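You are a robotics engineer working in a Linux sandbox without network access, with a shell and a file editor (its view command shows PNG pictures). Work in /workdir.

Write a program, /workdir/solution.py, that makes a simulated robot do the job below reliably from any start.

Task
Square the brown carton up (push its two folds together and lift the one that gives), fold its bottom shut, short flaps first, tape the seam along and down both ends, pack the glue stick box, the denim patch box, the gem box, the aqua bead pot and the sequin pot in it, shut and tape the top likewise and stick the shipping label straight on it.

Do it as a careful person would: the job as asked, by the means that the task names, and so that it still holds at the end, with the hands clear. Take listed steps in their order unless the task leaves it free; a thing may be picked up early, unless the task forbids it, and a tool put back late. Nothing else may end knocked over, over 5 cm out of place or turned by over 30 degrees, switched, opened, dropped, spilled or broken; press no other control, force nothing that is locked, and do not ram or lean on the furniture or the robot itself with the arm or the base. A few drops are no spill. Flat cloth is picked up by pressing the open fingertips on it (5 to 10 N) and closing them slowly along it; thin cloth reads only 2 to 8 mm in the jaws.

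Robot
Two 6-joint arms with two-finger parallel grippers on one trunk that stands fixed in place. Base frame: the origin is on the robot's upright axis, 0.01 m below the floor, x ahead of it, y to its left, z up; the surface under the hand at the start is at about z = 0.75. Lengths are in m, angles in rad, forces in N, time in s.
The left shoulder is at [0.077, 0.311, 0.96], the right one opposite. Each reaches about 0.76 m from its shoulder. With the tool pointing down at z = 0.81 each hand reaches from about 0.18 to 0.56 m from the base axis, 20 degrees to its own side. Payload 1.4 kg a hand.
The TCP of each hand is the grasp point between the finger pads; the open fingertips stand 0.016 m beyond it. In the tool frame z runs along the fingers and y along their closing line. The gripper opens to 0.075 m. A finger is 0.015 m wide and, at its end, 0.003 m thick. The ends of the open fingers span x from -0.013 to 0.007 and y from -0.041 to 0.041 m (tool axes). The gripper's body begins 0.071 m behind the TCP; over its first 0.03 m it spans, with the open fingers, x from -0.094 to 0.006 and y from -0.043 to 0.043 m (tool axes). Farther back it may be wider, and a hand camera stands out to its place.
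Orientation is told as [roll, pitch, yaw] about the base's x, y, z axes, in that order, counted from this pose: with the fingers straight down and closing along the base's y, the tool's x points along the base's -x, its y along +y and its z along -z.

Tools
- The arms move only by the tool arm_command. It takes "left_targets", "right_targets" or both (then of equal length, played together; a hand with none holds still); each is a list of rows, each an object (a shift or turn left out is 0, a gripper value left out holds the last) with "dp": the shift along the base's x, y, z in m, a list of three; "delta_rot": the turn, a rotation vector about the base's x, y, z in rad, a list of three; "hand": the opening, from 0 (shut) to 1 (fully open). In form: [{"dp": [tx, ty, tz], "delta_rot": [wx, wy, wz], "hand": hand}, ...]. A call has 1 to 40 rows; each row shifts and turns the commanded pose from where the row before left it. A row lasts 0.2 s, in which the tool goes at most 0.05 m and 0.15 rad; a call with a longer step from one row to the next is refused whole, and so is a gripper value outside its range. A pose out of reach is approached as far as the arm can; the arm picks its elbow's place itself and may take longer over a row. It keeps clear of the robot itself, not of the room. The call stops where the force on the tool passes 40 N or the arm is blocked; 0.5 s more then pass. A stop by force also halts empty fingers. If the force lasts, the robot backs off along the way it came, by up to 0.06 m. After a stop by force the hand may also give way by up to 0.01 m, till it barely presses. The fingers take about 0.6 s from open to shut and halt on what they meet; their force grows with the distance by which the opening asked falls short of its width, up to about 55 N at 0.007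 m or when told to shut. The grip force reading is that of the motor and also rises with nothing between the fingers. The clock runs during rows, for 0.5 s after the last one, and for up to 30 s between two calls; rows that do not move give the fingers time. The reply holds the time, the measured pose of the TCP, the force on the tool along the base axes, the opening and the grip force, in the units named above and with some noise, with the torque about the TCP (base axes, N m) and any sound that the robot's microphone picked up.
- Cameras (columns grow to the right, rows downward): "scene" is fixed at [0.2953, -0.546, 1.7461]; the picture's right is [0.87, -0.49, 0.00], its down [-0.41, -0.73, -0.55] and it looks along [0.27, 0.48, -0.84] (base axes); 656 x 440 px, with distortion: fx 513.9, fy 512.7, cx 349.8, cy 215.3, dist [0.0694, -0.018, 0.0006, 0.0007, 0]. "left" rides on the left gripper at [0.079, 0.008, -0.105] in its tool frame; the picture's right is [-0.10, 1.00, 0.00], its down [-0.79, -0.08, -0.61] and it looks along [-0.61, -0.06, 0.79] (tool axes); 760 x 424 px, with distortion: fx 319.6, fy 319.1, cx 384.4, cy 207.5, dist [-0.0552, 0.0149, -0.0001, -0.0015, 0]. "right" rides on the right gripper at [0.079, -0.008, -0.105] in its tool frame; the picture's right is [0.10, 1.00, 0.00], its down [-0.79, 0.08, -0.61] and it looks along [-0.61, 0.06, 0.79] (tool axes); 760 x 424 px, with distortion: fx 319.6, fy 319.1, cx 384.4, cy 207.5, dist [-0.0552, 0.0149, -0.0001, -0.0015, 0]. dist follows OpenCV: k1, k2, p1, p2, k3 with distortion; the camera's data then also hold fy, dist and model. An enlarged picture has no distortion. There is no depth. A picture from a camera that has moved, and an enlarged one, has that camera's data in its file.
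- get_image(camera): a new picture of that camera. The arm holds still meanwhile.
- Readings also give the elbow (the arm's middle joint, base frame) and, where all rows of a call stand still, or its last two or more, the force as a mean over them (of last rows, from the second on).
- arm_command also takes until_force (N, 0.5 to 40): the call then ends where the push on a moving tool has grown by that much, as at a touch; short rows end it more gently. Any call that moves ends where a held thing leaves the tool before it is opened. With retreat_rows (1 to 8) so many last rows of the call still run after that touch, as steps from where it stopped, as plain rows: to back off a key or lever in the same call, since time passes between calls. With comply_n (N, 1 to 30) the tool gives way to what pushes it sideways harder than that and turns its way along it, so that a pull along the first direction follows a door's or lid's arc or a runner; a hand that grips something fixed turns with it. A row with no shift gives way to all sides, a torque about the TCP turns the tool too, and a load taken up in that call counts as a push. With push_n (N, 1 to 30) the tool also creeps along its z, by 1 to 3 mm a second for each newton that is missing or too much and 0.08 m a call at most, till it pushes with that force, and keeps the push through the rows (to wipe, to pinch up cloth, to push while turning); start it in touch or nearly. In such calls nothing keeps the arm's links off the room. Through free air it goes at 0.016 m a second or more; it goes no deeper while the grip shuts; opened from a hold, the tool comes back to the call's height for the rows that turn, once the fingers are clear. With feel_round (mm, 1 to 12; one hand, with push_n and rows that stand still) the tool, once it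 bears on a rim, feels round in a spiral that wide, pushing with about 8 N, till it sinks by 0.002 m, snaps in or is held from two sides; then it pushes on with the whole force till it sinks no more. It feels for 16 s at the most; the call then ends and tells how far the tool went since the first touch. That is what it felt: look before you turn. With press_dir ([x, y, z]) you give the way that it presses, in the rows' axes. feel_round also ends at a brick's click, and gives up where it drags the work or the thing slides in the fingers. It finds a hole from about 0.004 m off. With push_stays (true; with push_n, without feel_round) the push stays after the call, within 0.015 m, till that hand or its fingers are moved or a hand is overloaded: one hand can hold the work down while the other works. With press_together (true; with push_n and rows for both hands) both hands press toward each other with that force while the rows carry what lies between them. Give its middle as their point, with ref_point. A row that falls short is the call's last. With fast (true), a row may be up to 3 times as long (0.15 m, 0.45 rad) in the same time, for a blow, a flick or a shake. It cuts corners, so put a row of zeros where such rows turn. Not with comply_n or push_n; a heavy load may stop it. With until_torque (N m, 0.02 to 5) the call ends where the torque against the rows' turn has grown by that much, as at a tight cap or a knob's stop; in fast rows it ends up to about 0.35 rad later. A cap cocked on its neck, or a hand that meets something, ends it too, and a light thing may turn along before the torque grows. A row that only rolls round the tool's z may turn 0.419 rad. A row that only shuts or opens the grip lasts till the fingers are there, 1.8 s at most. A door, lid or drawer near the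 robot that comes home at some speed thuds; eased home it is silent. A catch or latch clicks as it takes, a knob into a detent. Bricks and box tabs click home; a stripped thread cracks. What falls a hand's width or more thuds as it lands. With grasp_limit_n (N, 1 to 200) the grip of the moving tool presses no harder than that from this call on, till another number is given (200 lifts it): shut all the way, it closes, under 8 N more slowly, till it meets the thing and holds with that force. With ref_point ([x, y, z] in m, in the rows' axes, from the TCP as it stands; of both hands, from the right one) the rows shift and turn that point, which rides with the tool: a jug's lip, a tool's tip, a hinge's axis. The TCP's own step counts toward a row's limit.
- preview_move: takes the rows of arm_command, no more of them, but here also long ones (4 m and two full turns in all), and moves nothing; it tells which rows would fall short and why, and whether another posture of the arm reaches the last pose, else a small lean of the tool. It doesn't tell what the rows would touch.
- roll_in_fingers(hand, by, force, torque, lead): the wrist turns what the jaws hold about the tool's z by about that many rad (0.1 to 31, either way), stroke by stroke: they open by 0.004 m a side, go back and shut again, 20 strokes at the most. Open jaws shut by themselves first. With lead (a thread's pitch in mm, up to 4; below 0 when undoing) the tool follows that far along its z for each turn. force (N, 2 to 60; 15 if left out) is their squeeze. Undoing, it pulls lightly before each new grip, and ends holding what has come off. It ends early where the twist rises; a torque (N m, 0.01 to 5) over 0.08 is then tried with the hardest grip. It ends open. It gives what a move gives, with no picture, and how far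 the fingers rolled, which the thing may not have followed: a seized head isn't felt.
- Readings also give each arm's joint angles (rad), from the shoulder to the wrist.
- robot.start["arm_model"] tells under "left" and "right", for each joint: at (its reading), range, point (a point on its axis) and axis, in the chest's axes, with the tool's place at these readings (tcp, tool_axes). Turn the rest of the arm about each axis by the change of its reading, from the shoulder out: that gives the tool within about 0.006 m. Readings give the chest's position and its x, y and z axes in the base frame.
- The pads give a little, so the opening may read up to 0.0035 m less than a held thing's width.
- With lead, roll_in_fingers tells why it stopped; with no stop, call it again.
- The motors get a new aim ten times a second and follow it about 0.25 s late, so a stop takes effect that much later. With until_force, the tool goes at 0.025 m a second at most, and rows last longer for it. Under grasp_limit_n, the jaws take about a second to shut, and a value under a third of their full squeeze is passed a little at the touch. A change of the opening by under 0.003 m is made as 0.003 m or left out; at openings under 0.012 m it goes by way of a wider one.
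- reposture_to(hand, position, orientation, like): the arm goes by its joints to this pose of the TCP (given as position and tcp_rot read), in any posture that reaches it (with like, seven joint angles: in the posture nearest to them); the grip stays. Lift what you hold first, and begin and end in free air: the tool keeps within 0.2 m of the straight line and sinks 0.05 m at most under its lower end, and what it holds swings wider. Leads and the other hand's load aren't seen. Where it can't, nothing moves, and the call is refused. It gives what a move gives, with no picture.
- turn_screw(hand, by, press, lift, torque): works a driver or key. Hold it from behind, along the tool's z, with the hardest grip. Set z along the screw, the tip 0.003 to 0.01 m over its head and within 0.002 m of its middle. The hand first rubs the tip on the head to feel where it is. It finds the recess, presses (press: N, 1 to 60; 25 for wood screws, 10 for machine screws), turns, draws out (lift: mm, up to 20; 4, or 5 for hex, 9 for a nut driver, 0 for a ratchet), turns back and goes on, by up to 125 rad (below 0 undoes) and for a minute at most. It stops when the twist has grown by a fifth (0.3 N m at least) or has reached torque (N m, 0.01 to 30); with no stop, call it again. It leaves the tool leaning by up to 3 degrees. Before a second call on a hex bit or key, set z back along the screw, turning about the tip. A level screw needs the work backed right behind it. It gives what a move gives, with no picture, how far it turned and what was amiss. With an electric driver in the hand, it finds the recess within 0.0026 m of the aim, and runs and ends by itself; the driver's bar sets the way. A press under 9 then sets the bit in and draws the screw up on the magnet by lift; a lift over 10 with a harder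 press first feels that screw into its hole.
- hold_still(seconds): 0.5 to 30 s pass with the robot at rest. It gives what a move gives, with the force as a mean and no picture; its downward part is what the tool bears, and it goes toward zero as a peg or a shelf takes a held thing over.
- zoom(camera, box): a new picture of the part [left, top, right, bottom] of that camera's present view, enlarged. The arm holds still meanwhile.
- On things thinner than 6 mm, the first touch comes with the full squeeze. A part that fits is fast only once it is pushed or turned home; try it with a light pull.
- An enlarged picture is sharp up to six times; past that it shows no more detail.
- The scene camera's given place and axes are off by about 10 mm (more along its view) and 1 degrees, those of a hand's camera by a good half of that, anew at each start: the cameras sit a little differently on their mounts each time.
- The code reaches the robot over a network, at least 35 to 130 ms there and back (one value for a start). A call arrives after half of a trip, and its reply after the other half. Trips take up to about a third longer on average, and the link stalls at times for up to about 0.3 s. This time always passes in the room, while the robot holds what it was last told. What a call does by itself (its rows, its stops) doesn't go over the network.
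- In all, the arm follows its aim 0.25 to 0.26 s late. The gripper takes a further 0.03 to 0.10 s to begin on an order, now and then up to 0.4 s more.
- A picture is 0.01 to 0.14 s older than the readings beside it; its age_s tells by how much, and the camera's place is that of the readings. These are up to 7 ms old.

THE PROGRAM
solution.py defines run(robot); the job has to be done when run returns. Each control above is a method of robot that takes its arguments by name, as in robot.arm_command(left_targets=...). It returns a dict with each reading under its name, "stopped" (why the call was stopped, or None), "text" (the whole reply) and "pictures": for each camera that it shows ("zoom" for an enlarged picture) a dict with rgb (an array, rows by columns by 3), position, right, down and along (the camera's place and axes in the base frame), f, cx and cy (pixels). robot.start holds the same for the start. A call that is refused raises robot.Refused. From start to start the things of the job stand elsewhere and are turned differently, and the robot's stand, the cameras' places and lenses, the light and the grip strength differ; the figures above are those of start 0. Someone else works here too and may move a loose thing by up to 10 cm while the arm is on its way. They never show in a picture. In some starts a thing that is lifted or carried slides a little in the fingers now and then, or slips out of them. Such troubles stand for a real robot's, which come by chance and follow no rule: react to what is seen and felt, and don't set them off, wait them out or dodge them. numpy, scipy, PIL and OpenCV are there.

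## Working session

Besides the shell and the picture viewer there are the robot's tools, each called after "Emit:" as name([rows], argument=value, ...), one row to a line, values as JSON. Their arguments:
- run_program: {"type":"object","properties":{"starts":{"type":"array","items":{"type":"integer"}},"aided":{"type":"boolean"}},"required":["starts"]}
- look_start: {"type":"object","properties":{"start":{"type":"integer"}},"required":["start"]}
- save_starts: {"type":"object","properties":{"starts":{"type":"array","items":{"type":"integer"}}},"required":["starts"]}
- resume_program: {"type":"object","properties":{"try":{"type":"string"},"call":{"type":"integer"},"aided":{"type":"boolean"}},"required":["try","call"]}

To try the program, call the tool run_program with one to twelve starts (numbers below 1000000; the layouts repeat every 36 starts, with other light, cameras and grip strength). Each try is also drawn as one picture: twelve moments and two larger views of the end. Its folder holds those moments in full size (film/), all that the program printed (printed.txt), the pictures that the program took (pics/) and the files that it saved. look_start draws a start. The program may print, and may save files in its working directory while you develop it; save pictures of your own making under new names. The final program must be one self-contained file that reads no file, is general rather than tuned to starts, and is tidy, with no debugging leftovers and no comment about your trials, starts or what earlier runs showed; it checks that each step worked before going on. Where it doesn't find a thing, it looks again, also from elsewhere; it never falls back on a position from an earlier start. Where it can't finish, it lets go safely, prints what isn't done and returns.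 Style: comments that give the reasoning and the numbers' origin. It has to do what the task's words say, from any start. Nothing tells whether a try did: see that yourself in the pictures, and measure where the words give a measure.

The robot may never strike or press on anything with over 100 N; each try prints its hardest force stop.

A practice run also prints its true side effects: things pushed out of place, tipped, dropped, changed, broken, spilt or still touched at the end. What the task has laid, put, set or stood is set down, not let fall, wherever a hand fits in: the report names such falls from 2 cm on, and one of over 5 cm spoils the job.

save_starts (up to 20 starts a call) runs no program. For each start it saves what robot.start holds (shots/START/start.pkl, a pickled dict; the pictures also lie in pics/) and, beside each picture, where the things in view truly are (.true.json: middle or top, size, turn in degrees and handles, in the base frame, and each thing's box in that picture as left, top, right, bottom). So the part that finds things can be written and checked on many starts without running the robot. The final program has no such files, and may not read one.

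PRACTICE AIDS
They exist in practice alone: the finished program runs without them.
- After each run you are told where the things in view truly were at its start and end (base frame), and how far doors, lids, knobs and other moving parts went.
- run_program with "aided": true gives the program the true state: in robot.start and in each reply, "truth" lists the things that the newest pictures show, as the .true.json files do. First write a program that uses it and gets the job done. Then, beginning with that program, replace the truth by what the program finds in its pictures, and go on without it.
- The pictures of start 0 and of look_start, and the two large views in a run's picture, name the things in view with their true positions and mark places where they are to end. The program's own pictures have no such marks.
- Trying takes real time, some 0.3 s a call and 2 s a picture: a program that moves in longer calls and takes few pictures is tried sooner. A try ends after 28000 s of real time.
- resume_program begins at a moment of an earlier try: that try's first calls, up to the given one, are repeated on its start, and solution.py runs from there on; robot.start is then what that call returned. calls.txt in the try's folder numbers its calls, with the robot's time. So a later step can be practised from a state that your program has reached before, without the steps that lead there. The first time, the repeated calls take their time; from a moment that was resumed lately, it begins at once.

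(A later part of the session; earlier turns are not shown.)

Emit:
run_program(starts=[6], aided=true)

```text
start 6: the program ran to its end; ended at 0 s after 5 calls; force stops 0; side effects: none; picture: runs/004_start6/film.png
truly, at the start (base frame, m): brown carton middle [0.521, -0.092, 0.748], turned -96.0 degrees; glue stick box middle [0.61, 0.222, 0.766], turned -88.0 degrees; brown carton inside top [0.477, -0.087, 0.835], turned -96.0 degrees; denim patch box middle [0.53, 0.218, 0.765], turned -88.0 degrees; gem box middle [0.448, 0.215, 0.767], turned -88.0 degrees; aqua bead pot middle [0.369, 0.256, 0.773], turned -88.0 degrees; sequin pot middle [0.372, 0.166, 0.773], turned -88.0 degrees; shipping label middle [0.709, -0.388, 0.822], turned -91.0 degrees; brown carton front bottom flap middle [0.428, -0.082, 0.748], turned to 0.0 degrees (shut 90.0, open 0.0); brown carton left bottom flap middle [0.436, -0.047, 0.755], turned to 0.0 degrees (shut 90.0, open 0.0); brown carton back bottom flap middle [0.41, -0.251, 0.758], turned to 0.0 degrees (shut 90.0, open 0.0); brown carton right bottom flap middle [0.41, -0.286, 0.751], turned to -0.0 degrees (shut 90.0, open 0.0); brown carton left wall middle [0.525, -0.057, 0.755], turned to 2.0 degrees (shut 90.0, open 0.0); brown carton back wall middle [0.503, -0.261, 0.758], turned to 178.0 degrees (shut 90.0, open 0.0); brown carton right wall middle [0.499, -0.296, 0.751], turned to 2.0 degrees (shut 90.0, open 0.0); order board middle [0.49, 0.217, 0.75], turned -88.0 degrees
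truly, at the end (base frame, m): brown carton middle [0.521, -0.092, 0.748], turned -96.0 degrees; glue stick box middle [0.61, 0.222, 0.766], turned -88.0 degrees; brown carton inside top [0.477, -0.087, 0.835], turned -96.0 degrees; denim patch box middle [0.53, 0.218, 0.765], turned -88.0 degrees; gem box middle [0.448, 0.215, 0.767], turned -88.0 degrees; aqua bead pot middle [0.369, 0.256, 0.773], turned -88.0 degrees; sequin pot middle [0.372, 0.166, 0.773], turned -88.0 degrees; shipping label middle [0.709, -0.388, 0.822], turned -91.0 degrees; brown carton front bottom flap middle [0.428, -0.082, 0.748], turned to 0.0 degrees (shut 90.0, open 0.0); brown carton left bottom flap middle [0.436, -0.047, 0.755], turned to 0.0 degrees (shut 90.0, open 0.0); brown carton back bottom flap middle [0.41, -0.251, 0.758], turned to 0.0 degrees (shut 90.0, open 0.0); brown carton right bottom flap middle [0.41, -0.286, 0.751], turned to -0.0 degrees (shut 90.0, open 0.0); brown carton left wall middle [0.525, -0.057, 0.755], turned to 2.0 degrees (shut 90.0, open 0.0); brown carton back wall middle [0.503, -0.261, 0.758], turned to 178.0 degrees (shut 90.0, open 0.0); brown carton right wall middle [0.499, -0.296, 0.751], turned to 2.0 degrees (shut 90.0, open 0.0); order board middle [0.49, 0.217, 0.75], turned -88.0 degrees
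truly, parts that move: brown carton front bottom flap turns from 90 (shut) to 0 (open) degrees: 0 at the start, 0 to 0 on the way, 0 at the end; brown carton left bottom flap turns from 90 (shut) to 0 (open) degrees: 0 at the start, 0 to 0 on the way, 0 at the end; brown carton back bottom flap turns from 90 (shut) to 0 (open) degrees: 0 at the start, 0 to 0 on the way, 0 at the end; brown carton right bottom flap turns from 90 (shut) to 0 (open) degrees: -0 at the start, -0 to -0 on the way, -0 at the end; brown carton left wall turns from 90 (shut) to 0 (open) degrees: 2 at the start, 2 to 2 on the way, 2 at the end; brown carton back wall turns from 90 (shut) to 0 (open) degrees: 178 at the start, 178 to 178 on the way, 178 at the end; brown carton right wall turns from 90 (shut) to 0 (open) degrees: 2 at the start, 2 to 2 on the way, 2 at the end
[
{
"name": "brown carton",
"centre": [
0.521,
-0.092,
0.748
],
"size": [
0.24,
0.101,
0.004
],
"yaw": -96.0,
"tilt": 0,
"foot_top_z": [
0.746,
0.75
]
},
{
"name": "glue stick box",
"centre": [
0.61,

dict_keys(['stopped', 'text', '3.57 times; it has an f, cx and cy of its own', 'truth', 'pictures'])
3.57 times; it has an f, cx and cy of its own
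['Refused', 'start']
```

```bash
cd /workdir; ls -R runs/004_start6; cat runs/004_start6/calls.txt; cat runs/004_start6/pics/001*.json; python3 -c "
from PIL import Image
import glob
fs=sorted(glob.glob('runs/004_start6/pics/*zoom*.png'))
ims=[Image.open(f) for f in fs]
print([i.size for i in ims])
W=Image.new('RGB',(700*3,500*2))
for i,im in enumerate(ims):
    W.paste(im,(700*(i%3),500*(i//3)))
W.save('dev/m.png')"
```

```text
runs/004_start6:
calls.txt
film
film.png
pics
printed.txt
solution.py

runs/004_start6/film:
00_0s.png
01_0s.png
02_0s.png
03_0s.png
04_0s.png
05_0s.png
06_0s.png
07_0s.png
08_0s.png
09_0s.png
10_0s.png
11_0s.png

runs/004_start6/pics:
000_left.json
000_left.png
000_right.json
000_right.png
000_scene.json
000_scene.png
001_zoom.json
001_zoom.png
002_zoom.json
002_zoom.png
003_zoom.json
003_zoom.png
004_zoom.json
004_zoom.png
005_zoom.json
005_zoom.png
1 0.1 s zoom
2 0.1 s zoom
3 0.2 s zoom
4 0.2 s zoom
5 0.3 s zoom
{"position": [0.24, -0.6964, 1.5295], "right": [0.8844, -0.4668, 0.0], "down": [-0.326, -0.6177, -0.7156], "along": [0.334, 0.6329, -0.6985], "f": 964.6, "cx": 45.6, "cy": 328.4, "age_s": 0.11}[(656, 444), (656, 444), (656, 444), (656, 444), (656, 444)]
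```

View /workdir/dev/m.png

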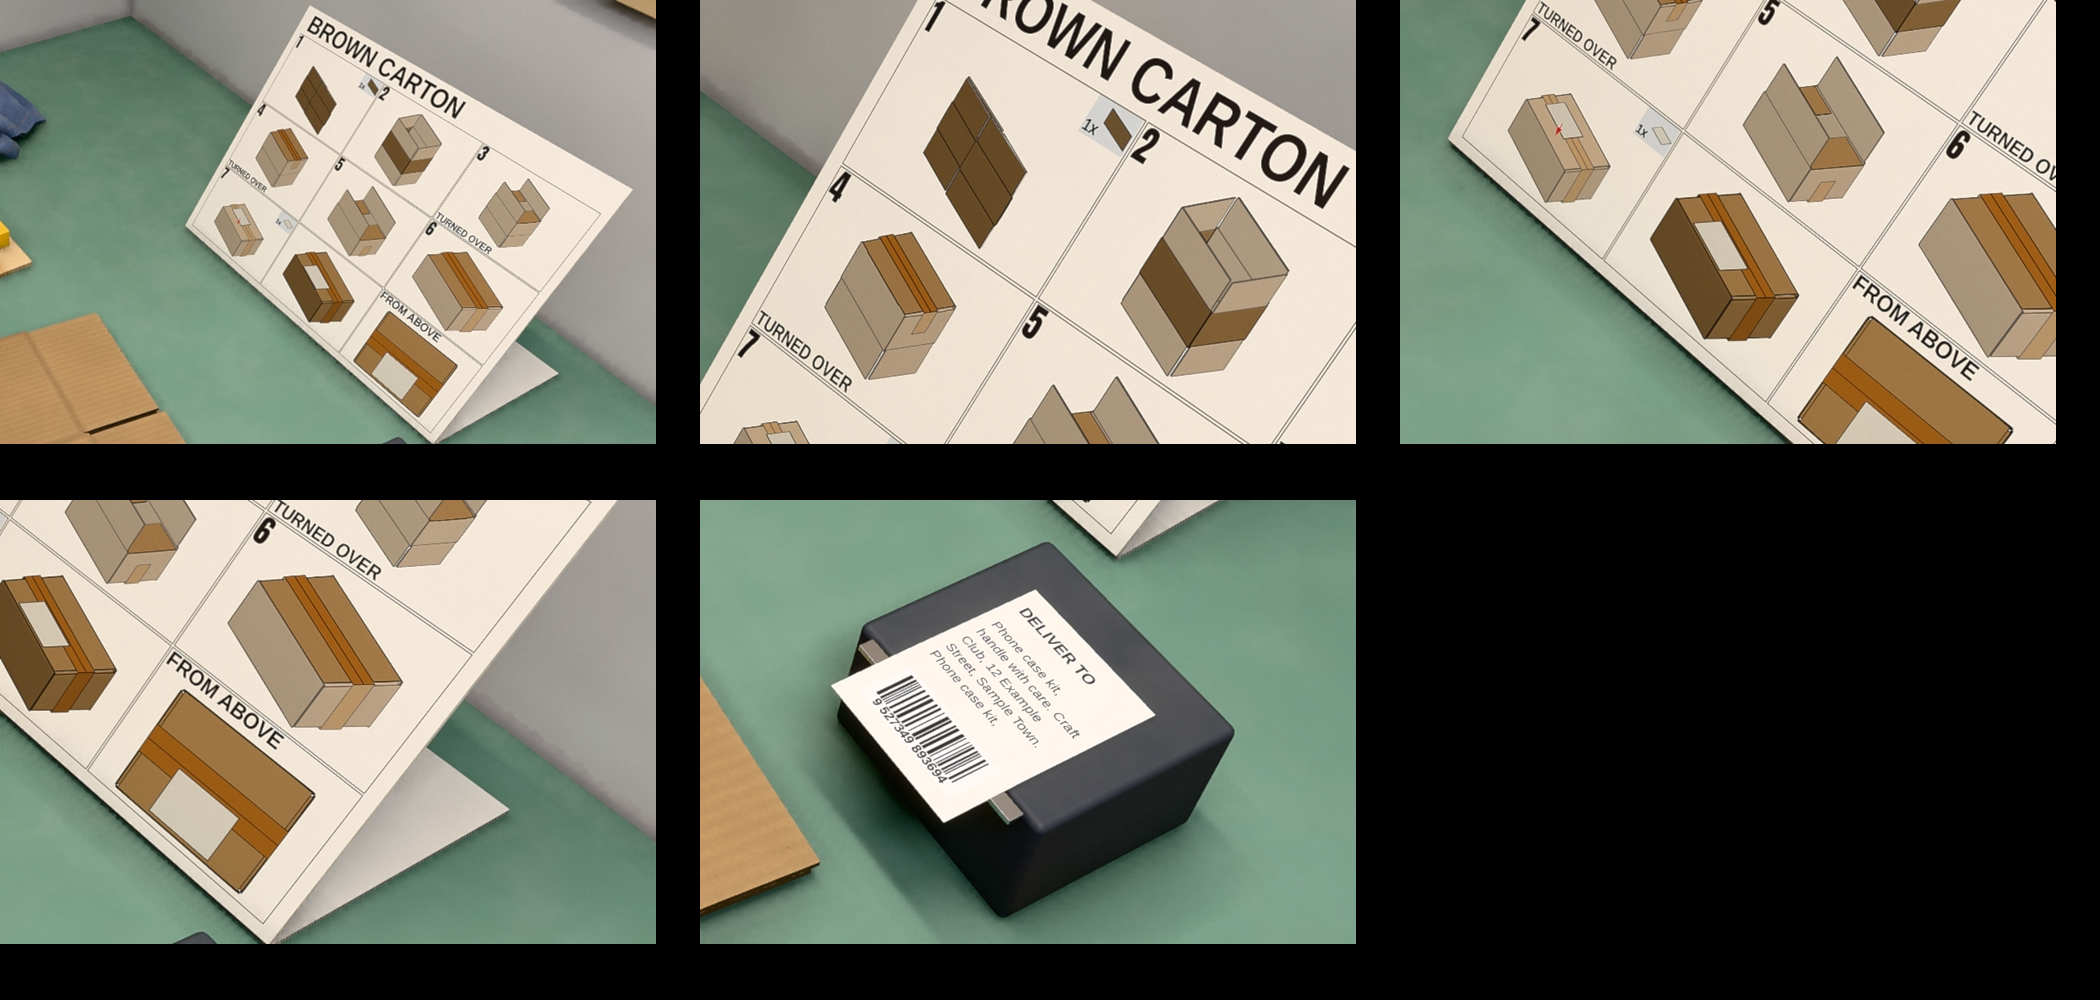

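```bash
cd /workdir; cat > solution.py <<'E'
import numpy as np, json
from scipy.spatial.transform import Rotation as Rot
def run(robot):
    r=robot.start
    def show(r):
        print(r['text']); print([k for k in r], list(r.get('pictures',{})))
        print('---')
    show(r)
    r=robot.arm_command(right_targets=[{}]); show(r)
    r=robot.arm_command(right_targets=[{'dp':[0.02,0,0]}]*5); show(r)
    r=robot.arm_command(right_targets=[{}]*3); show(r)
    r=robot.arm_command(right_targets=[{'dp':[0.02,0,0]}]*3); show(r)
    r=robot.get_image(camera='right'); show(r)
    r=robot.zoom(camera='right',box=[230,20,560,250]); show(r)
    r=robot.preview_move(right_targets=[{'dp':[0.2,0,0]}]*3); show(r)
    r=robot.arm_command(right_targets=[{'dp':[0.02,0,0],'delta_rot':[0,0.03,0]}]*4); show(r)
    r=robot.get_image(camera='right'); show(r)
    r=robot.arm_command(right_targets=[{'dp':[-0.02,0,0],'delta_rot':[0,-0.03,0]}]*4); show(r)
    r=robot.arm_command(right_targets=[{'dp':[-0.02,0,0]}]*8); show(r)
    r=robot.hold_still(seconds=1); show(r)
    print(r['truth'])
E
```

```text
(no output)
```

Emit:
run_program(starts=[0], aided=true)

```text
start 0: the program ran to its end; ended at 11 s after 12 calls; force stops 0; side effects: none; picture: runs/005_start0/film.png
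truly, at the start (base frame, m): brown carton middle [0.478, -0.066, 0.751], turned -73.0 degrees; glue stick box middle [0.406, 0.19, 0.77], turned 91.0 degrees; brown carton inside top [0.435, -0.079, 0.838], turned -73.0 degrees; denim patch box middle [0.486, 0.192, 0.769], turned 91.0 degrees; gem box middle [0.568, 0.193, 0.771], turned 91.0 degrees; aqua bead pot middle [0.647, 0.149, 0.777], turned 91.0 degrees; sequin pot middle [0.645, 0.239, 0.777], turned 91.0 degrees; shipping label middle [0.696, -0.415, 0.825], turned -90.0 degrees; red tape gun middle [0.478, -0.47, 0.779], turned -10.0 degrees; brown carton right bottom flap middle [0.453, -0.288, 0.754], turned to -0.0 degrees (shut 90.0, open 0.0); brown carton back bottom flap middle [0.439, -0.256, 0.761], turned to 0.0 degrees (shut 90.0, open 0.0); brown carton back wall middle [0.528, -0.228, 0.761], turned to 178.0 degrees (shut 90.0, open 0.0); brown carton front bottom flap middle [0.388, -0.094, 0.751], turned to 0.0 degrees (shut 90.0, open 0.0)
truly, at the end (base frame, m): brown carton middle [0.478, -0.066, 0.751], turned -73.0 degrees; glue stick box middle [0.406, 0.19, 0.77], turned 91.0 degrees; brown carton inside top [0.435, -0.079, 0.838], turned -73.0 degrees; denim patch box middle [0.486, 0.192, 0.769], turned 91.0 degrees; gem box middle [0.568, 0.193, 0.771], turned 91.0 degrees; aqua bead pot middle [0.647, 0.149, 0.777], turned 91.0 degrees; sequin pot middle [0.645, 0.239, 0.777], turned 91.0 degrees; shipping label middle [0.696, -0.415, 0.825], turned -90.0 degrees; red tape gun middle [0.478, -0.47, 0.779], turned -10.0 degrees; brown carton right bottom flap middle [0.453, -0.288, 0.754], turned to -0.0 degrees (shut 90.0, open 0.0); brown carton back bottom flap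 middle [0.439, -0.256, 0.761], turned to 0.0 degrees (shut 90.0, open 0.0)
truly, parts that move: brown carton right bottom flap turns from 90 (shut) to 0 (open) degrees: -0 at the start, -0 to -0 on the way, -0 at the end; brown carton back bottom flap turns from 90 (shut) to 0 (open) degrees: 0 at the start, 0 to 0 on the way, 0 at the end; brown carton back wall turns from 90 (shut) to 0 (open) degrees: 178 at the start, 178 to 178 on the way, 178 at the end; brown carton front bottom flap turns from 90 (shut) to 0 (open) degrees: 0 at the start, 0 to 0 on the way, 0 at the end; brown carton back top flap turns from 90 (shut) to 0 (open) degrees: 0 at the start, 0 to 0 on the way, 0 at the end; brown carton right wall turns from 90 (shut) to 0 (open) degrees: 2 at the start, 2 to 2 on the way, 2 at the end
right_mean force: [5.29, -2.07, 2.5]
right_moment: [-0.1, 0.03, -0.14]
right_gripper_width: 0.075
right_grasp_force: 0.0
right_joint angles: [-0.792, -0.213, 0.0, 2.065, 1.206, 1.522, -0.775]
right_elbow: [0.0351, -0.2738, 1.2179]
chest position: [0.0001, -0.0001, 0.96]
chest axes: [[1.0, 0.0, 0.0], [0.0, 1.0, 0.0], [0.0, 0.0, 1.0]]
['stopped', 'text', 't', 'left_position', 'left_tcp_rot', 'left_ft_force', 'left_mean force', 'left_moment', 'left_gripper_width', 'left_grasp_force', 'left_joint angles', 'left_elbow', 'right_position', 'right_tcp_rot', 'right_ft_force', 'right_mean force', 'right_moment', 'right_gripper_width', 'right_grasp_force', 'right_joint angles', 'right_elbow', 'chest position', 'chest axes', 'truth', 'pictures'] []
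---
[{'name': 'brown carton', 'centre': [0.478, -0.066, 0.751], 'size': [0.24, 0.101, 0.004], 'yaw': -73.0, 'tilt': 0, 'foot_top_z': [0.75, 0.753]}, {'name': 'glue stick box', 'centre': [0.406, 0.19, 0.77], 'size': [0.11, 0.042, 0.024], 'yaw': 91.0, 'tilt': 0, 'foot_top_z': [0.758, 0.782]}, {'name': 'brown carton inside', 'top': [0.435, -0.079, 0.838], 'size': [0.228, 0.158], 'yaw': -73.0}, {'name': 'denim patch box', 'centre': [0.486, 0.192, 0.769], 'size': [0.1, 0.052, 0.022], 'yaw': 91.0, 'tilt': 0, 'foot_top_z': [0.758, 0.78]}, {'name': 'gem box', 'centre': [0.568, 0.193, 0.771], 'size': [0.07, 0.046, 0.026], 'yaw': 91.0, 'tilt': 0, 'foot_top_z': [0.758, 0.784]}, {'name': 'aqua bead pot', 'centre': [0.647, 0.149, 0.777], 'size': [0.048, 0.048, 0.038], 'yaw': 91.0, 'tilt': 0, 'foot_top_z': [0.758, 0.796]}, {'name': 'sequin pot', 'centre': [0.645, 0.239, 0.777], 'size': [0.048, 0.048, 0.038], 'yaw': 91.0, 'tilt': 0, 'foot_top_z': [0.758, 0.796]}, {'name': 'shipping label', 'centre': [0.696, -0.415, 0.825], 'size': [0.076, 0.114, 0.0], 'yaw': -90.0, 'tilt': 0, 'foot_top_z': [0.824, 0.826]}, {'name': 'red tape gun', 'centre': [0.478, -0.47, 0.779], 'size': [0.307, 0.125, 0.058], 'yaw': -10.0, 'tilt': 0, 'foot_top_z': [0.75, 0.808], 'handles': [[0.383, -0.471, 0.779]]}, {'name': 'brown carton right bottom flap', 'centre': [0.453, -0.288, 0.754], 'handles': [[0.411, -0.273, 0.753]], 'moves': 'turns', 'axis': [-0.3, 0.95, -0.03], 'pivot': [0.494, -0.276, 0.754], 'now': -0.0, 'shut_open': [90.0, 0.0]}, {'name': 'brown carton back bottom flap', 'centre': [0.439, -0.256, 0.761], 'handles': [[0.417, -0.304, 0.761]], 'moves': 'turns', 'axis': [0.3, -0.95, 0.0], 'pivot': [0.48, -0.243, 0.761], 'now': 0.0, 'shut_open': [90.0, 0.0]}]
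```

```bash
cd /workdir; grep -v -E "^left_|^chest|elbow|^\['stop|grasp_force|gripper_w|^\[\{" runs/005_start0/printed.txt; grep -E "^\['stop" runs/005_start0/printed.txt | sed 's/.*\] \[/[/' ; ls runs/005_start0/pics;  python3 -c "
from PIL import Image
import glob
fs=sorted(glob.glob('runs/005_start0/pics/*.png'))[3:]
ims=[Image.open(f) for f in fs]
print([i.size for i in ims])
W=Image.new('RGB',(760*2,440*2))
for i,im in enumerate(ims[:4]):
    W.paste(im,(760*(i%2),440*(i//2)))
W.save('dev/m.png')"
```

```text
t: 0.0
right_position: [0.2625, -0.4589, 0.9637]
right_tcp_rot: [-0.004, 0.024, -0.012]
right_ft_force: [0.8, -0.6, 0.5]
right_moment: [-0.01, -0.02, -0.02]
right_joint angles: [-0.565, 0.099, 0.0, 1.789, 1.271, 1.587, -0.553]
---
t: 0.8
right_position: [0.2625, -0.4589, 0.9637]
right_tcp_rot: [-0.005, 0.024, -0.01]
right_ft_force: [0.6, -1.0, -0.7]
right_mean force: [0.07, 0.09, 0.1]
right_moment: [0.02, 0.0, -0.03]
right_joint angles: [-0.565, 0.101, 0.0, 1.789, 1.271, 1.587, -0.553]
right joints allow a turn about the tool's z of: [2.793, -1.571]
---
t: 2.3
right_position: [0.3616, -0.4623, 0.9643]
right_tcp_rot: [-0.012, 0.003, -0.002]
right_ft_force: [-8.3, 2.6, -3.7]
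right_moment: [-0.04, -0.06, 0.08]
right_joint angles: [-0.435, 0.426, 0.0, 1.37, 1.344, 1.585, -0.433]
right joints allow a turn about the tool's z of: [2.618, -1.571]
---
t: 3.5
right_position: [0.3588, -0.4609, 0.965]
right_tcp_rot: [-0.007, 0.014, -0.007]
right_ft_force: [-8.8, 2.2, -4.4]
right_mean force: [-8.64, 2.78, -3.58]
right_moment: [0.0, -0.07, 0.06]
right_joint angles: [-0.433, 0.426, 0.0, 1.368, 1.358, 1.585, -0.426]
right joints allow a turn about the tool's z of: [2.618, -1.571]
---
t: 4.6
right_position: [0.4243, -0.464, 0.9667]
right_tcp_rot: [-0.016, -0.005, -0.004]
right_ft_force: [-10.6, 4.2, -3.5]
right_moment: [-0.03, -0.07, 0.09]
right_joint angles: [-0.377, 0.695, 0.0, 0.939, 1.497, 1.583, -0.375]
right joints allow a turn about the tool's z of: [2.443, -1.745]
---
taken
---
1.77 times; it has an f, cx and cy of its own
---
right hand would fall short: row 1, 2, 3 (row 1: joint 4 at its end (1 is at the shoulder); short by 0.196 m and 0.0 rad; no clear posture reaches the last pose from here)
---
t: 5.5
right_position: [0.4218, -0.4627, 0.9682]
right_tcp_rot: [-0.009, 0.009, -0.007]
right_ft_force: [-11.7, 3.2, -4.0]
right_moment: [0.01, -0.07, 0.09]
right_joint angles: [-0.377, 0.703, 0.0, 0.923, 1.52, 1.583, -0.37]
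right hand out of reach, approached as far as the arm can: row 1 (row 1: joint 4 at its end (1 is at the shoulder); short by 0.018 m and 0.035 rad)
right joints allow a turn about the tool's z of: [2.443, -1.745]
---
taken
---
t: 6.9
right_position: [0.3412, -0.4579, 0.9613]
right_tcp_rot: [-0.005, -0.055, -0.024]
right_ft_force: [6.2, -2.5, 2.2]
right_moment: [-0.06, 0.09, -0.07]
right_joint angles: [-0.463, 0.298, 0.0, 1.548, 1.244, 1.553, -0.438]
right joints allow a turn about the tool's z of: [2.618, -1.571]
---
t: 9.1
right_position: [0.1879, -0.4619, 0.9647]
right_tcp_rot: [-0.026, -0.093, -0.03]
right_ft_force: [4.2, -1.7, 2.7]
right_moment: [-0.09, 0.02, -0.07]
right_joint angles: [-0.792, -0.213, 0.0, 2.063, 1.206, 1.525, -0.759]
right joints allow a turn about the tool's z of: [3.142, -1.222]
---
t: 10.6
right_position: [0.188, -0.462, 0.9644]
right_tcp_rot: [-0.025, -0.094, -0.016]
right_ft_force: [5.5, -2.2, 2.3]
right_mean force: [5.29, -2.07, 2.5]
right_moment: [-0.1, 0.03, -0.14]
right_joint angles: [-0.792, -0.213, 0.0, 2.065, 1.206, 1.522, -0.775]
---
['scene', 'right', 'left']
[]
[]
[]
[]
['right']
['zoom']
[]
[]
['right']
[]
[]
[]
000_left.json
000_left.png
000_right.json
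000_right.png
000_scene.json
000_scene.png
005_right.json
005_right.png
006_zoom.json
006_zoom.png
010_right.json
010_right.png
[(760, 424), (760, 422), (760, 424)]
```

View /workdir/dev/m.png

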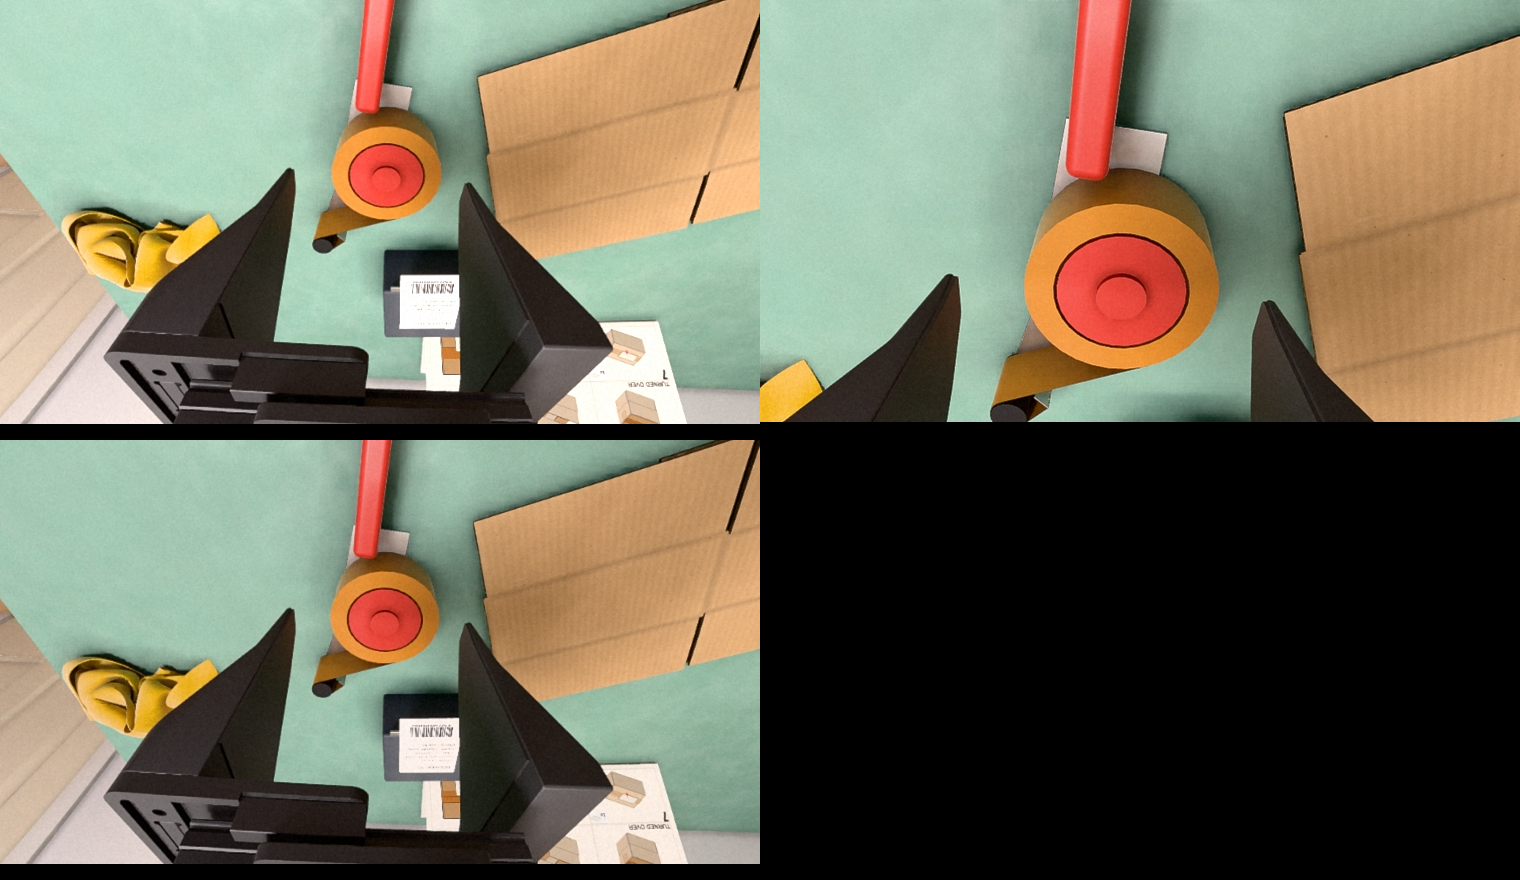

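View /workdir/runs/005_start0/film.png

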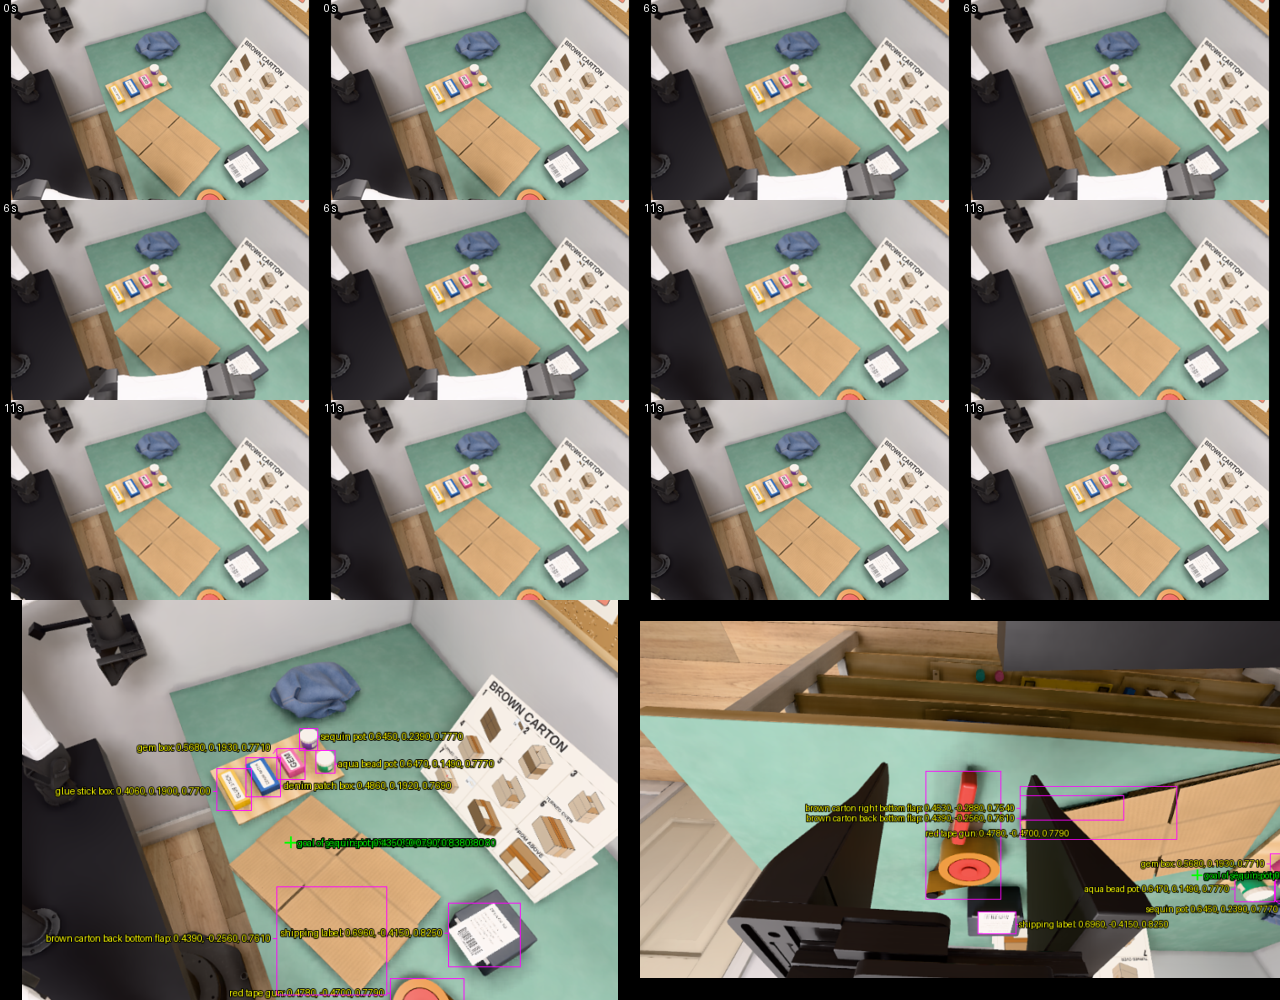

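```bash
cd /workdir; pip list 2>/dev/null | head -30; which gcc g++; cat > dev/k1_base.py <<'E'
import numpy as np
import cv2
from scipy.optimize import least_squares, minimize
from scipy.spatial.transform import Rotation

# ----------------------------------------------------------------------------
# Geometry helpers
# ----------------------------------------------------------------------------
EX, EY, EZ = np.eye(3)
DEG = np.pi / 180
SIDES = ("left", "right")
TOOL_DOWN = np.diag([-1.0, 1.0, -1.0])  # tool axes at roll = pitch = yaw = 0


def vec(*values):
    return np.array(values, float)


def unit(v):
    v = np.asarray(v, float)
    return v / max(np.linalg.norm(v), 1e-12)


def rot(rotvec):
    return Rotation.from_rotvec(np.array(rotvec, float)).as_matrix()


def rotvec(matrix):
    return Rotation.from_matrix(matrix).as_rotvec()


def wrap(angle, period=2 * np.pi):
    return (angle + period / 2) % period - period / 2


class Pose:
    """A rigid frame: origin p and axes R (columns)."""

    def __init__(self, p=(0, 0, 0), R=None):
        self.p = np.array(p, float)
        self.R = np.eye(3) if R is None else np.array(R, float)

    def __matmul__(self, other):
        if isinstance(other, Pose):
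            return Pose(self.p + self.R @ other.p, self.R @ other.R)
        return np.asarray(other, float) @ self.R.T + self.p

    def inv(self):
        return Pose(-self.R.T @ self.p, self.R.T)

    def shifted(self, d):
        return Pose(self.p + d, self.R)

    def turned(self, w, about=None):
        about = self.p if about is None else np.asarray(about, float)
        return Pose(about + rot(w) @ (self.p - about), rot(w) @ self.R)

    def toward(self, other, s):
        return Pose(self.p + s * (other.p - self.p), rot(s * rotvec(other.R @ self.R.T)) @ self.R)

    def gap(self, other):
        return np.linalg.norm(other.p - self.p), np.linalg.norm(rotvec(other.R @ self.R.T))

    @property
    def yaw(self):
        return np.arctan2(self.R[1, 0], self.R[0, 0])


def planar(x, y, z, yaw):
    return Pose((x, y, z), rot(EZ * yaw))


def tool_axes(fingers, camera_side):
    """Tool axes from the way the fingers point and the side that the hand camera is on."""
    z = unit(fingers)
    x = unit(np.asarray(camera_side, float) - z * np.dot(camera_side, z))
    return np.column_stack([x, np.cross(z, x), z])


def down(yaw=0.0, lean=0.0, roll=0.0):
    """Fingers down, their tips swung by `lean` away from the camera and by `roll` to the left."""
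    return rot(EZ * yaw) @ rot(EX * roll) @ rot(-EY * lean) @ TOOL_DOWN


# ----------------------------------------------------------------------------
# Arm kinematics (lengths and ranges are those of robot.start["arm_model"])
# ----------------------------------------------------------------------------
ARM_ROOT = {"left": vec(0.06, 0.3, 0.96), "right": vec(0.06, -0.3, 0.96)}
MIRROR = {"left": -1.0, "right": 1.0}
SHOULDER_OUT, UPPER_ARM, FOREARM, FOREARM_KINK, WRIST_LINK = 0.02, 0.264, 0.2522, 0.2402, 0.074
WRIST_TO_TCP = vec(0.044, 0.0, 0.1663)  # tool axes, from where the last two joint axes cross
JOINT_LOW = vec(-2.583, -1.536, 0.035, -1.536, 0.035, -2.059)
JOINT_HIGH = vec(3.019, 2.059, 3.054, 1.536, 3.107, 2.059)


def arm_posture(side, pose):
    """Joint angles for a TCP pose, the margin to the nearest limit (rad) and the joints' places."""
    root, mirror = ARM_ROOT[side], MIRROR[side]
    wrist = pose.p - pose.R @ WRIST_TO_TCP
    heading = np.arctan2(wrist[1] - root[1], wrist[0] - root[0])
    out = vec(np.cos(heading), np.sin(heading), 0)
    across = vec(-out[1], out[0], 0)
    fingers = pose.R[:, 2]
    pitch = np.arctan2(fingers @ out, fingers[2]) % (2 * np.pi)
    link = np.sin(pitch) * out + np.cos(pitch) * EZ
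    normal = np.sin(pitch) * EZ - np.cos(pitch) * out
    swing = np.arcsin(np.clip(fingers @ across, -1, 1))
    roll = np.arctan2(-pose.R[:, 1] @ normal, -pose.R[:, 0] @ normal)
    shoulder = root + SHOULDER_OUT * out
    forearm_end = wrist - WRIST_LINK * link
    span = forearm_end - shoulder
    reach = np.linalg.norm(span)
    cos_bend = (reach**2 - UPPER_ARM**2 - FOREARM**2) / (2 * UPPER_ARM * FOREARM)
    bend = np.arccos(np.clip(cos_bend, -1, 1))
    upper = np.arctan2(span @ out, span[2]) - np.arctan2(FOREARM * np.sin(bend), UPPER_ARM + FOREARM * np.cos(bend))
    q = vec(mirror * heading, upper, bend + FOREARM_KINK, pitch - upper - bend - FOREARM_KINK,
            np.pi / 2 - mirror * swing, -mirror * roll)
    # A nearly straight elbow counts as a limit too: there the arm can't yield or go on.
    stretch = bend - 0.2 if cos_bend < 1 else -0.2 - 3 * (cos_bend - 1)
    margin = min((q - JOINT_LOW).min(), (JOINT_HIGH - q).min(), stretch)
    elbow = shoulder + UPPER_ARM * (np.sin(upper) * out + np.cos(upper) * EZ)
    return q, margin, np.array([shoulder, elbow, forearm_end, wrist])


def margin(side, pose):
    return arm_posture(side, pose)[1]


def read_pose(reply, side):
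    return Pose(reply[side + "_position"], Rotation.from_euler("xyz", reply[side + "_tcp_rot"]).as_matrix() @ TOOL_DOWN)
E
cat > dev/t1.py <<'E'
import sys; sys.path.insert(0,'dev')
from k1_base import *
import pickle
np.set_printoptions(precision=3,suppress=True,linewidth=200)
for s in range(0,36):
    st=pickle.load(open(f'shots/{s}/start.pkl','rb'))
    o=[]
    for side in SIDES:
        m=st['arm_model'][side]
        P=Pose(np.array(m['tcp'])+[0,0,0.96],np.array(m['tool_axes']).T)
        P2=read_pose(st,side)
        q,mg,_=arm_posture(side,P2)
        o.append(f"{np.abs(q-np.delete(m['at'],2)).max():.3f} {P2.p}")
    p=st['pictures']
    print(s,st['chest position'],*o,p['scene']['f'],p['left']['f'],p['scene']['rgb'].shape,p['left']['rgb'].shape)
E
python3 dev/t1.py
```

```text
0 [0.0001, -0.0001, 0.96] 0.001 [0.263 0.467 1.004] 0.001 [ 0.263 -0.459  0.964] 513.9 319.6 (440, 656, 3) (424, 760, 3)
1 [-0.0, 0.0001, 0.9603] 0.001 [0.306 0.28  1.031] 0.001 [ 0.269 -0.004  0.955] 509.1 319.6 (440, 656, 3) (424, 760, 3)
2 [0.0001, 0.0001, 0.9601] 0.001 [0.232 0.602 0.959] 0.001 [0.269 0.01  0.958] 617.0 319.6 (440, 656, 3) (424, 760, 3)
3 [-0.0, 0.0002, 0.9603] 0.002 [0.269 0.458 0.959] 0.001 [ 0.306 -0.126  0.963] 543.8 319.6 (440, 656, 3) (424, 760, 3)
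4 [-0.0001, 0.0, 0.9602] 0.001 [0.274 0.452 0.963] 0.000 [ 0.295 -0.153  0.965] 617.0 319.6 (440, 656, 3) (424, 760, 3)
5 [0.0, 0.0001, 0.96] 0.001 [0.202 0.52  0.988] 0.001 [ 0.269 -0.046  0.978] 522.7 319.6 (440, 656, 3) (424, 760, 3)
6 [-0.0, 0.0001, 0.9598] 0.001 [0.26  0.468 0.984] 0.001 [ 0.261 -0.08   0.997] 540.3 319.6 (440, 656, 3) (424, 760, 3)
7 [-0.0, 0.0002, 0.96] 0.001 [0.248 0.593 0.953] 0.002 [ 0.271 -0.044  0.954] 617.0 319.6 (440, 656, 3) (424, 760, 3)
8 [-0.0001, -0.0, 0.9602] 0.001 [0.246 0.488 0.953] 0.001 [ 0.307 -0.122  0.957] 580.9 319.6 (440, 656, 3) (424, 760, 3)
9 [-0.0, 0.0001, 0.96] 0.001 [0.285 0.274 0.976] 0.002 [ 0.268 -0.04   0.947] 505.6 319.6 (440, 656, 3) (424, 760, 3)
10 [-0.0, -0.0001, 0.96] 0.001 [0.326 0.267 0.953] 0.001 [ 0.286 -0.424  0.977] 389.3 319.6 (440, 656, 3) (424, 760, 3)
11 [0.0001, 0.0, 0.96] 0.001 [0.284 0.418 1.013] 0.000 [0.268 0.003 0.95 ] 419.9 319.6 (440, 656, 3) (424, 760, 3)
12 [0.0001, 0.0001, 0.96] 0.001 [0.24  0.49  1.002] 0.001 [ 0.326 -0.076  0.95 ] 617.0 319.6 (440, 656, 3) (424, 760, 3)
13 [0.0002, -0.0, 0.96] 0.001 [0.342 0.276 0.98 ] 0.001 [ 0.266 -0.054  0.947] 617.0 319.6 (440, 656, 3) (424, 760, 3)
14 [0.0001, -0.0, 0.96] 0.001 [0.279 0.568 0.965] 0.001 [ 0.269 -0.034  0.962] 617.0 319.6 (440, 656, 3) (424, 760, 3)
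15 [-0.0001, 0.0001, 0.9597] 0.001 [0.203 0.617 0.952] 0.001 [ 0.27  -0.002  0.952] 617.0 319.6 (440, 656, 3) (424, 760, 3)
16 [-0.0001, 0.0001, 0.9599] 0.001 [0.342 0.276 0.992] 0.001 [ 0.297 -0.404  0.953] 390.7 319.6 (440, 656, 3) (424, 760, 3)
17 [0.0001, -0.0001, 0.9602] 0.001 [0.329 0.342 0.952] 0.002 [0.267 0.025 0.954] 617.0 319.6 (440, 656, 3) (424, 760, 3)
18 [0.0, 0.0001, 0.9599] 0.001 [0.24  0.489 1.008] 0.001 [ 0.318 -0.095  0.947] 609.5 319.6 (440, 656, 3) (424, 760, 3)
19 [0.0001, 0.0, 0.9601] 0.001 [0.21  0.516 0.96 ] 0.001 [ 0.271 -0.039  0.963] 520.7 319.6 (440, 656, 3) (424, 760, 3)
20 [-0.0, 0.0001, 0.9601] 0.001 [0.304 0.362 1.024] 0.001 [0.268 0.021 0.959] 617.0 319.6 (440, 656, 3) (424, 760, 3)
21 [0.0001, -0.0, 0.96] 0.001 [0.27  0.452 1.015] 0.001 [ 0.34  -0.199  0.952] 489.0 319.6 (440, 656, 3) (424, 760, 3)
22 [-0.0, -0.0001, 0.96] 0.001 [0.235 0.598 0.953] 0.001 [ 0.269 -0.008  0.954] 560.6 319.6 (440, 656, 3) (424, 760, 3)
23 [-0.0, -0.0002, 0.96] 0.001 [0.304 0.408 0.956] 0.002 [0.27  0.019 0.957] 479.3 319.6 (440, 656, 3) (424, 760, 3)
24 [0.0, 0.0, 0.96] 0.002 [0.231 0.496 0.972] 0.001 [ 0.263 -0.056  0.948] 586.5 319.6 (440, 656, 3) (424, 760, 3)
25 [-0.0001, 0.0, 0.9599] 0.001 [0.169 0.529 0.99 ] 0.001 [0.267 0.023 0.956] 529.5 319.6 (440, 656, 3) (424, 760, 3)
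26 [-0.0001, -0.0, 0.9599] 0.001 [0.213 0.515 0.988] 0.001 [ 0.296 -0.404  0.957] 595.1 319.6 (440, 656, 3) (424, 760, 3)
27 [-0.0, 0.0, 0.96] 0.001 [0.31  0.542 0.954] 0.001 [ 0.311 -0.115  0.982] 489.5 319.6 (440, 656, 3) (424, 760, 3)
28 [-0.0001, -0.0001, 0.9599] 0.001 [0.219 0.505 1.016] 0.001 [ 0.262 -0.063  0.965] 568.9 319.6 (440, 656, 3) (424, 760, 3)
29 [-0.0, -0.0001, 0.9599] 0.001 [0.381 0.295 0.947] 0.001 [ 0.27  -0.042  0.947] 485.5 319.6 (440, 656, 3) (424, 760, 3)
30 [0.0, -0.0001, 0.9599] 0.001 [0.284 0.176 1.023] 0.001 [ 0.272 -0.449  0.987] 617.0 319.6 (440, 656, 3) (424, 760, 3)
31 [0.0001, -0.0001, 0.9599] 0.001 [0.318 0.332 0.96 ] 0.001 [0.269 0.008 0.961] 552.5 319.6 (440, 656, 3) (424, 760, 3)
32 [0.0, 0.0002, 0.96] 0.001 [0.199 0.522 1.018] 0.001 [ 0.27  -0.047  0.966] 524.8 319.6 (440, 656, 3) (424, 760, 3)
33 [-0.0003, 0.0, 0.9598] 0.001 [0.378 0.292 0.947] 0.001 [ 0.287 -0.421  0.968] 568.8 319.6 (440, 656, 3) (424, 760, 3)
34 [-0.0, 0.0002, 0.9599] 0.001 [0.335 0.324 0.979] 0.001 [ 0.268 -0.034  0.957] 617.0 319.6 (440, 656, 3) (424, 760, 3)
35 [-0.0001, 0.0002, 0.9601] 0.001 [0.298 0.155 1.007] 0.001 [ 0.28  -0.435  0.961] 617.0 319.6 (440, 656, 3) (424, 760, 3)which: no gcc in (/usr/local/sbin:/usr/local/bin:/usr/sbin:/usr/bin:/sbin:/bin)
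which: no g++ in (/usr/local/sbin:/usr/local/bin:/usr/sbin:/usr/bin:/sbin:/bin)
```

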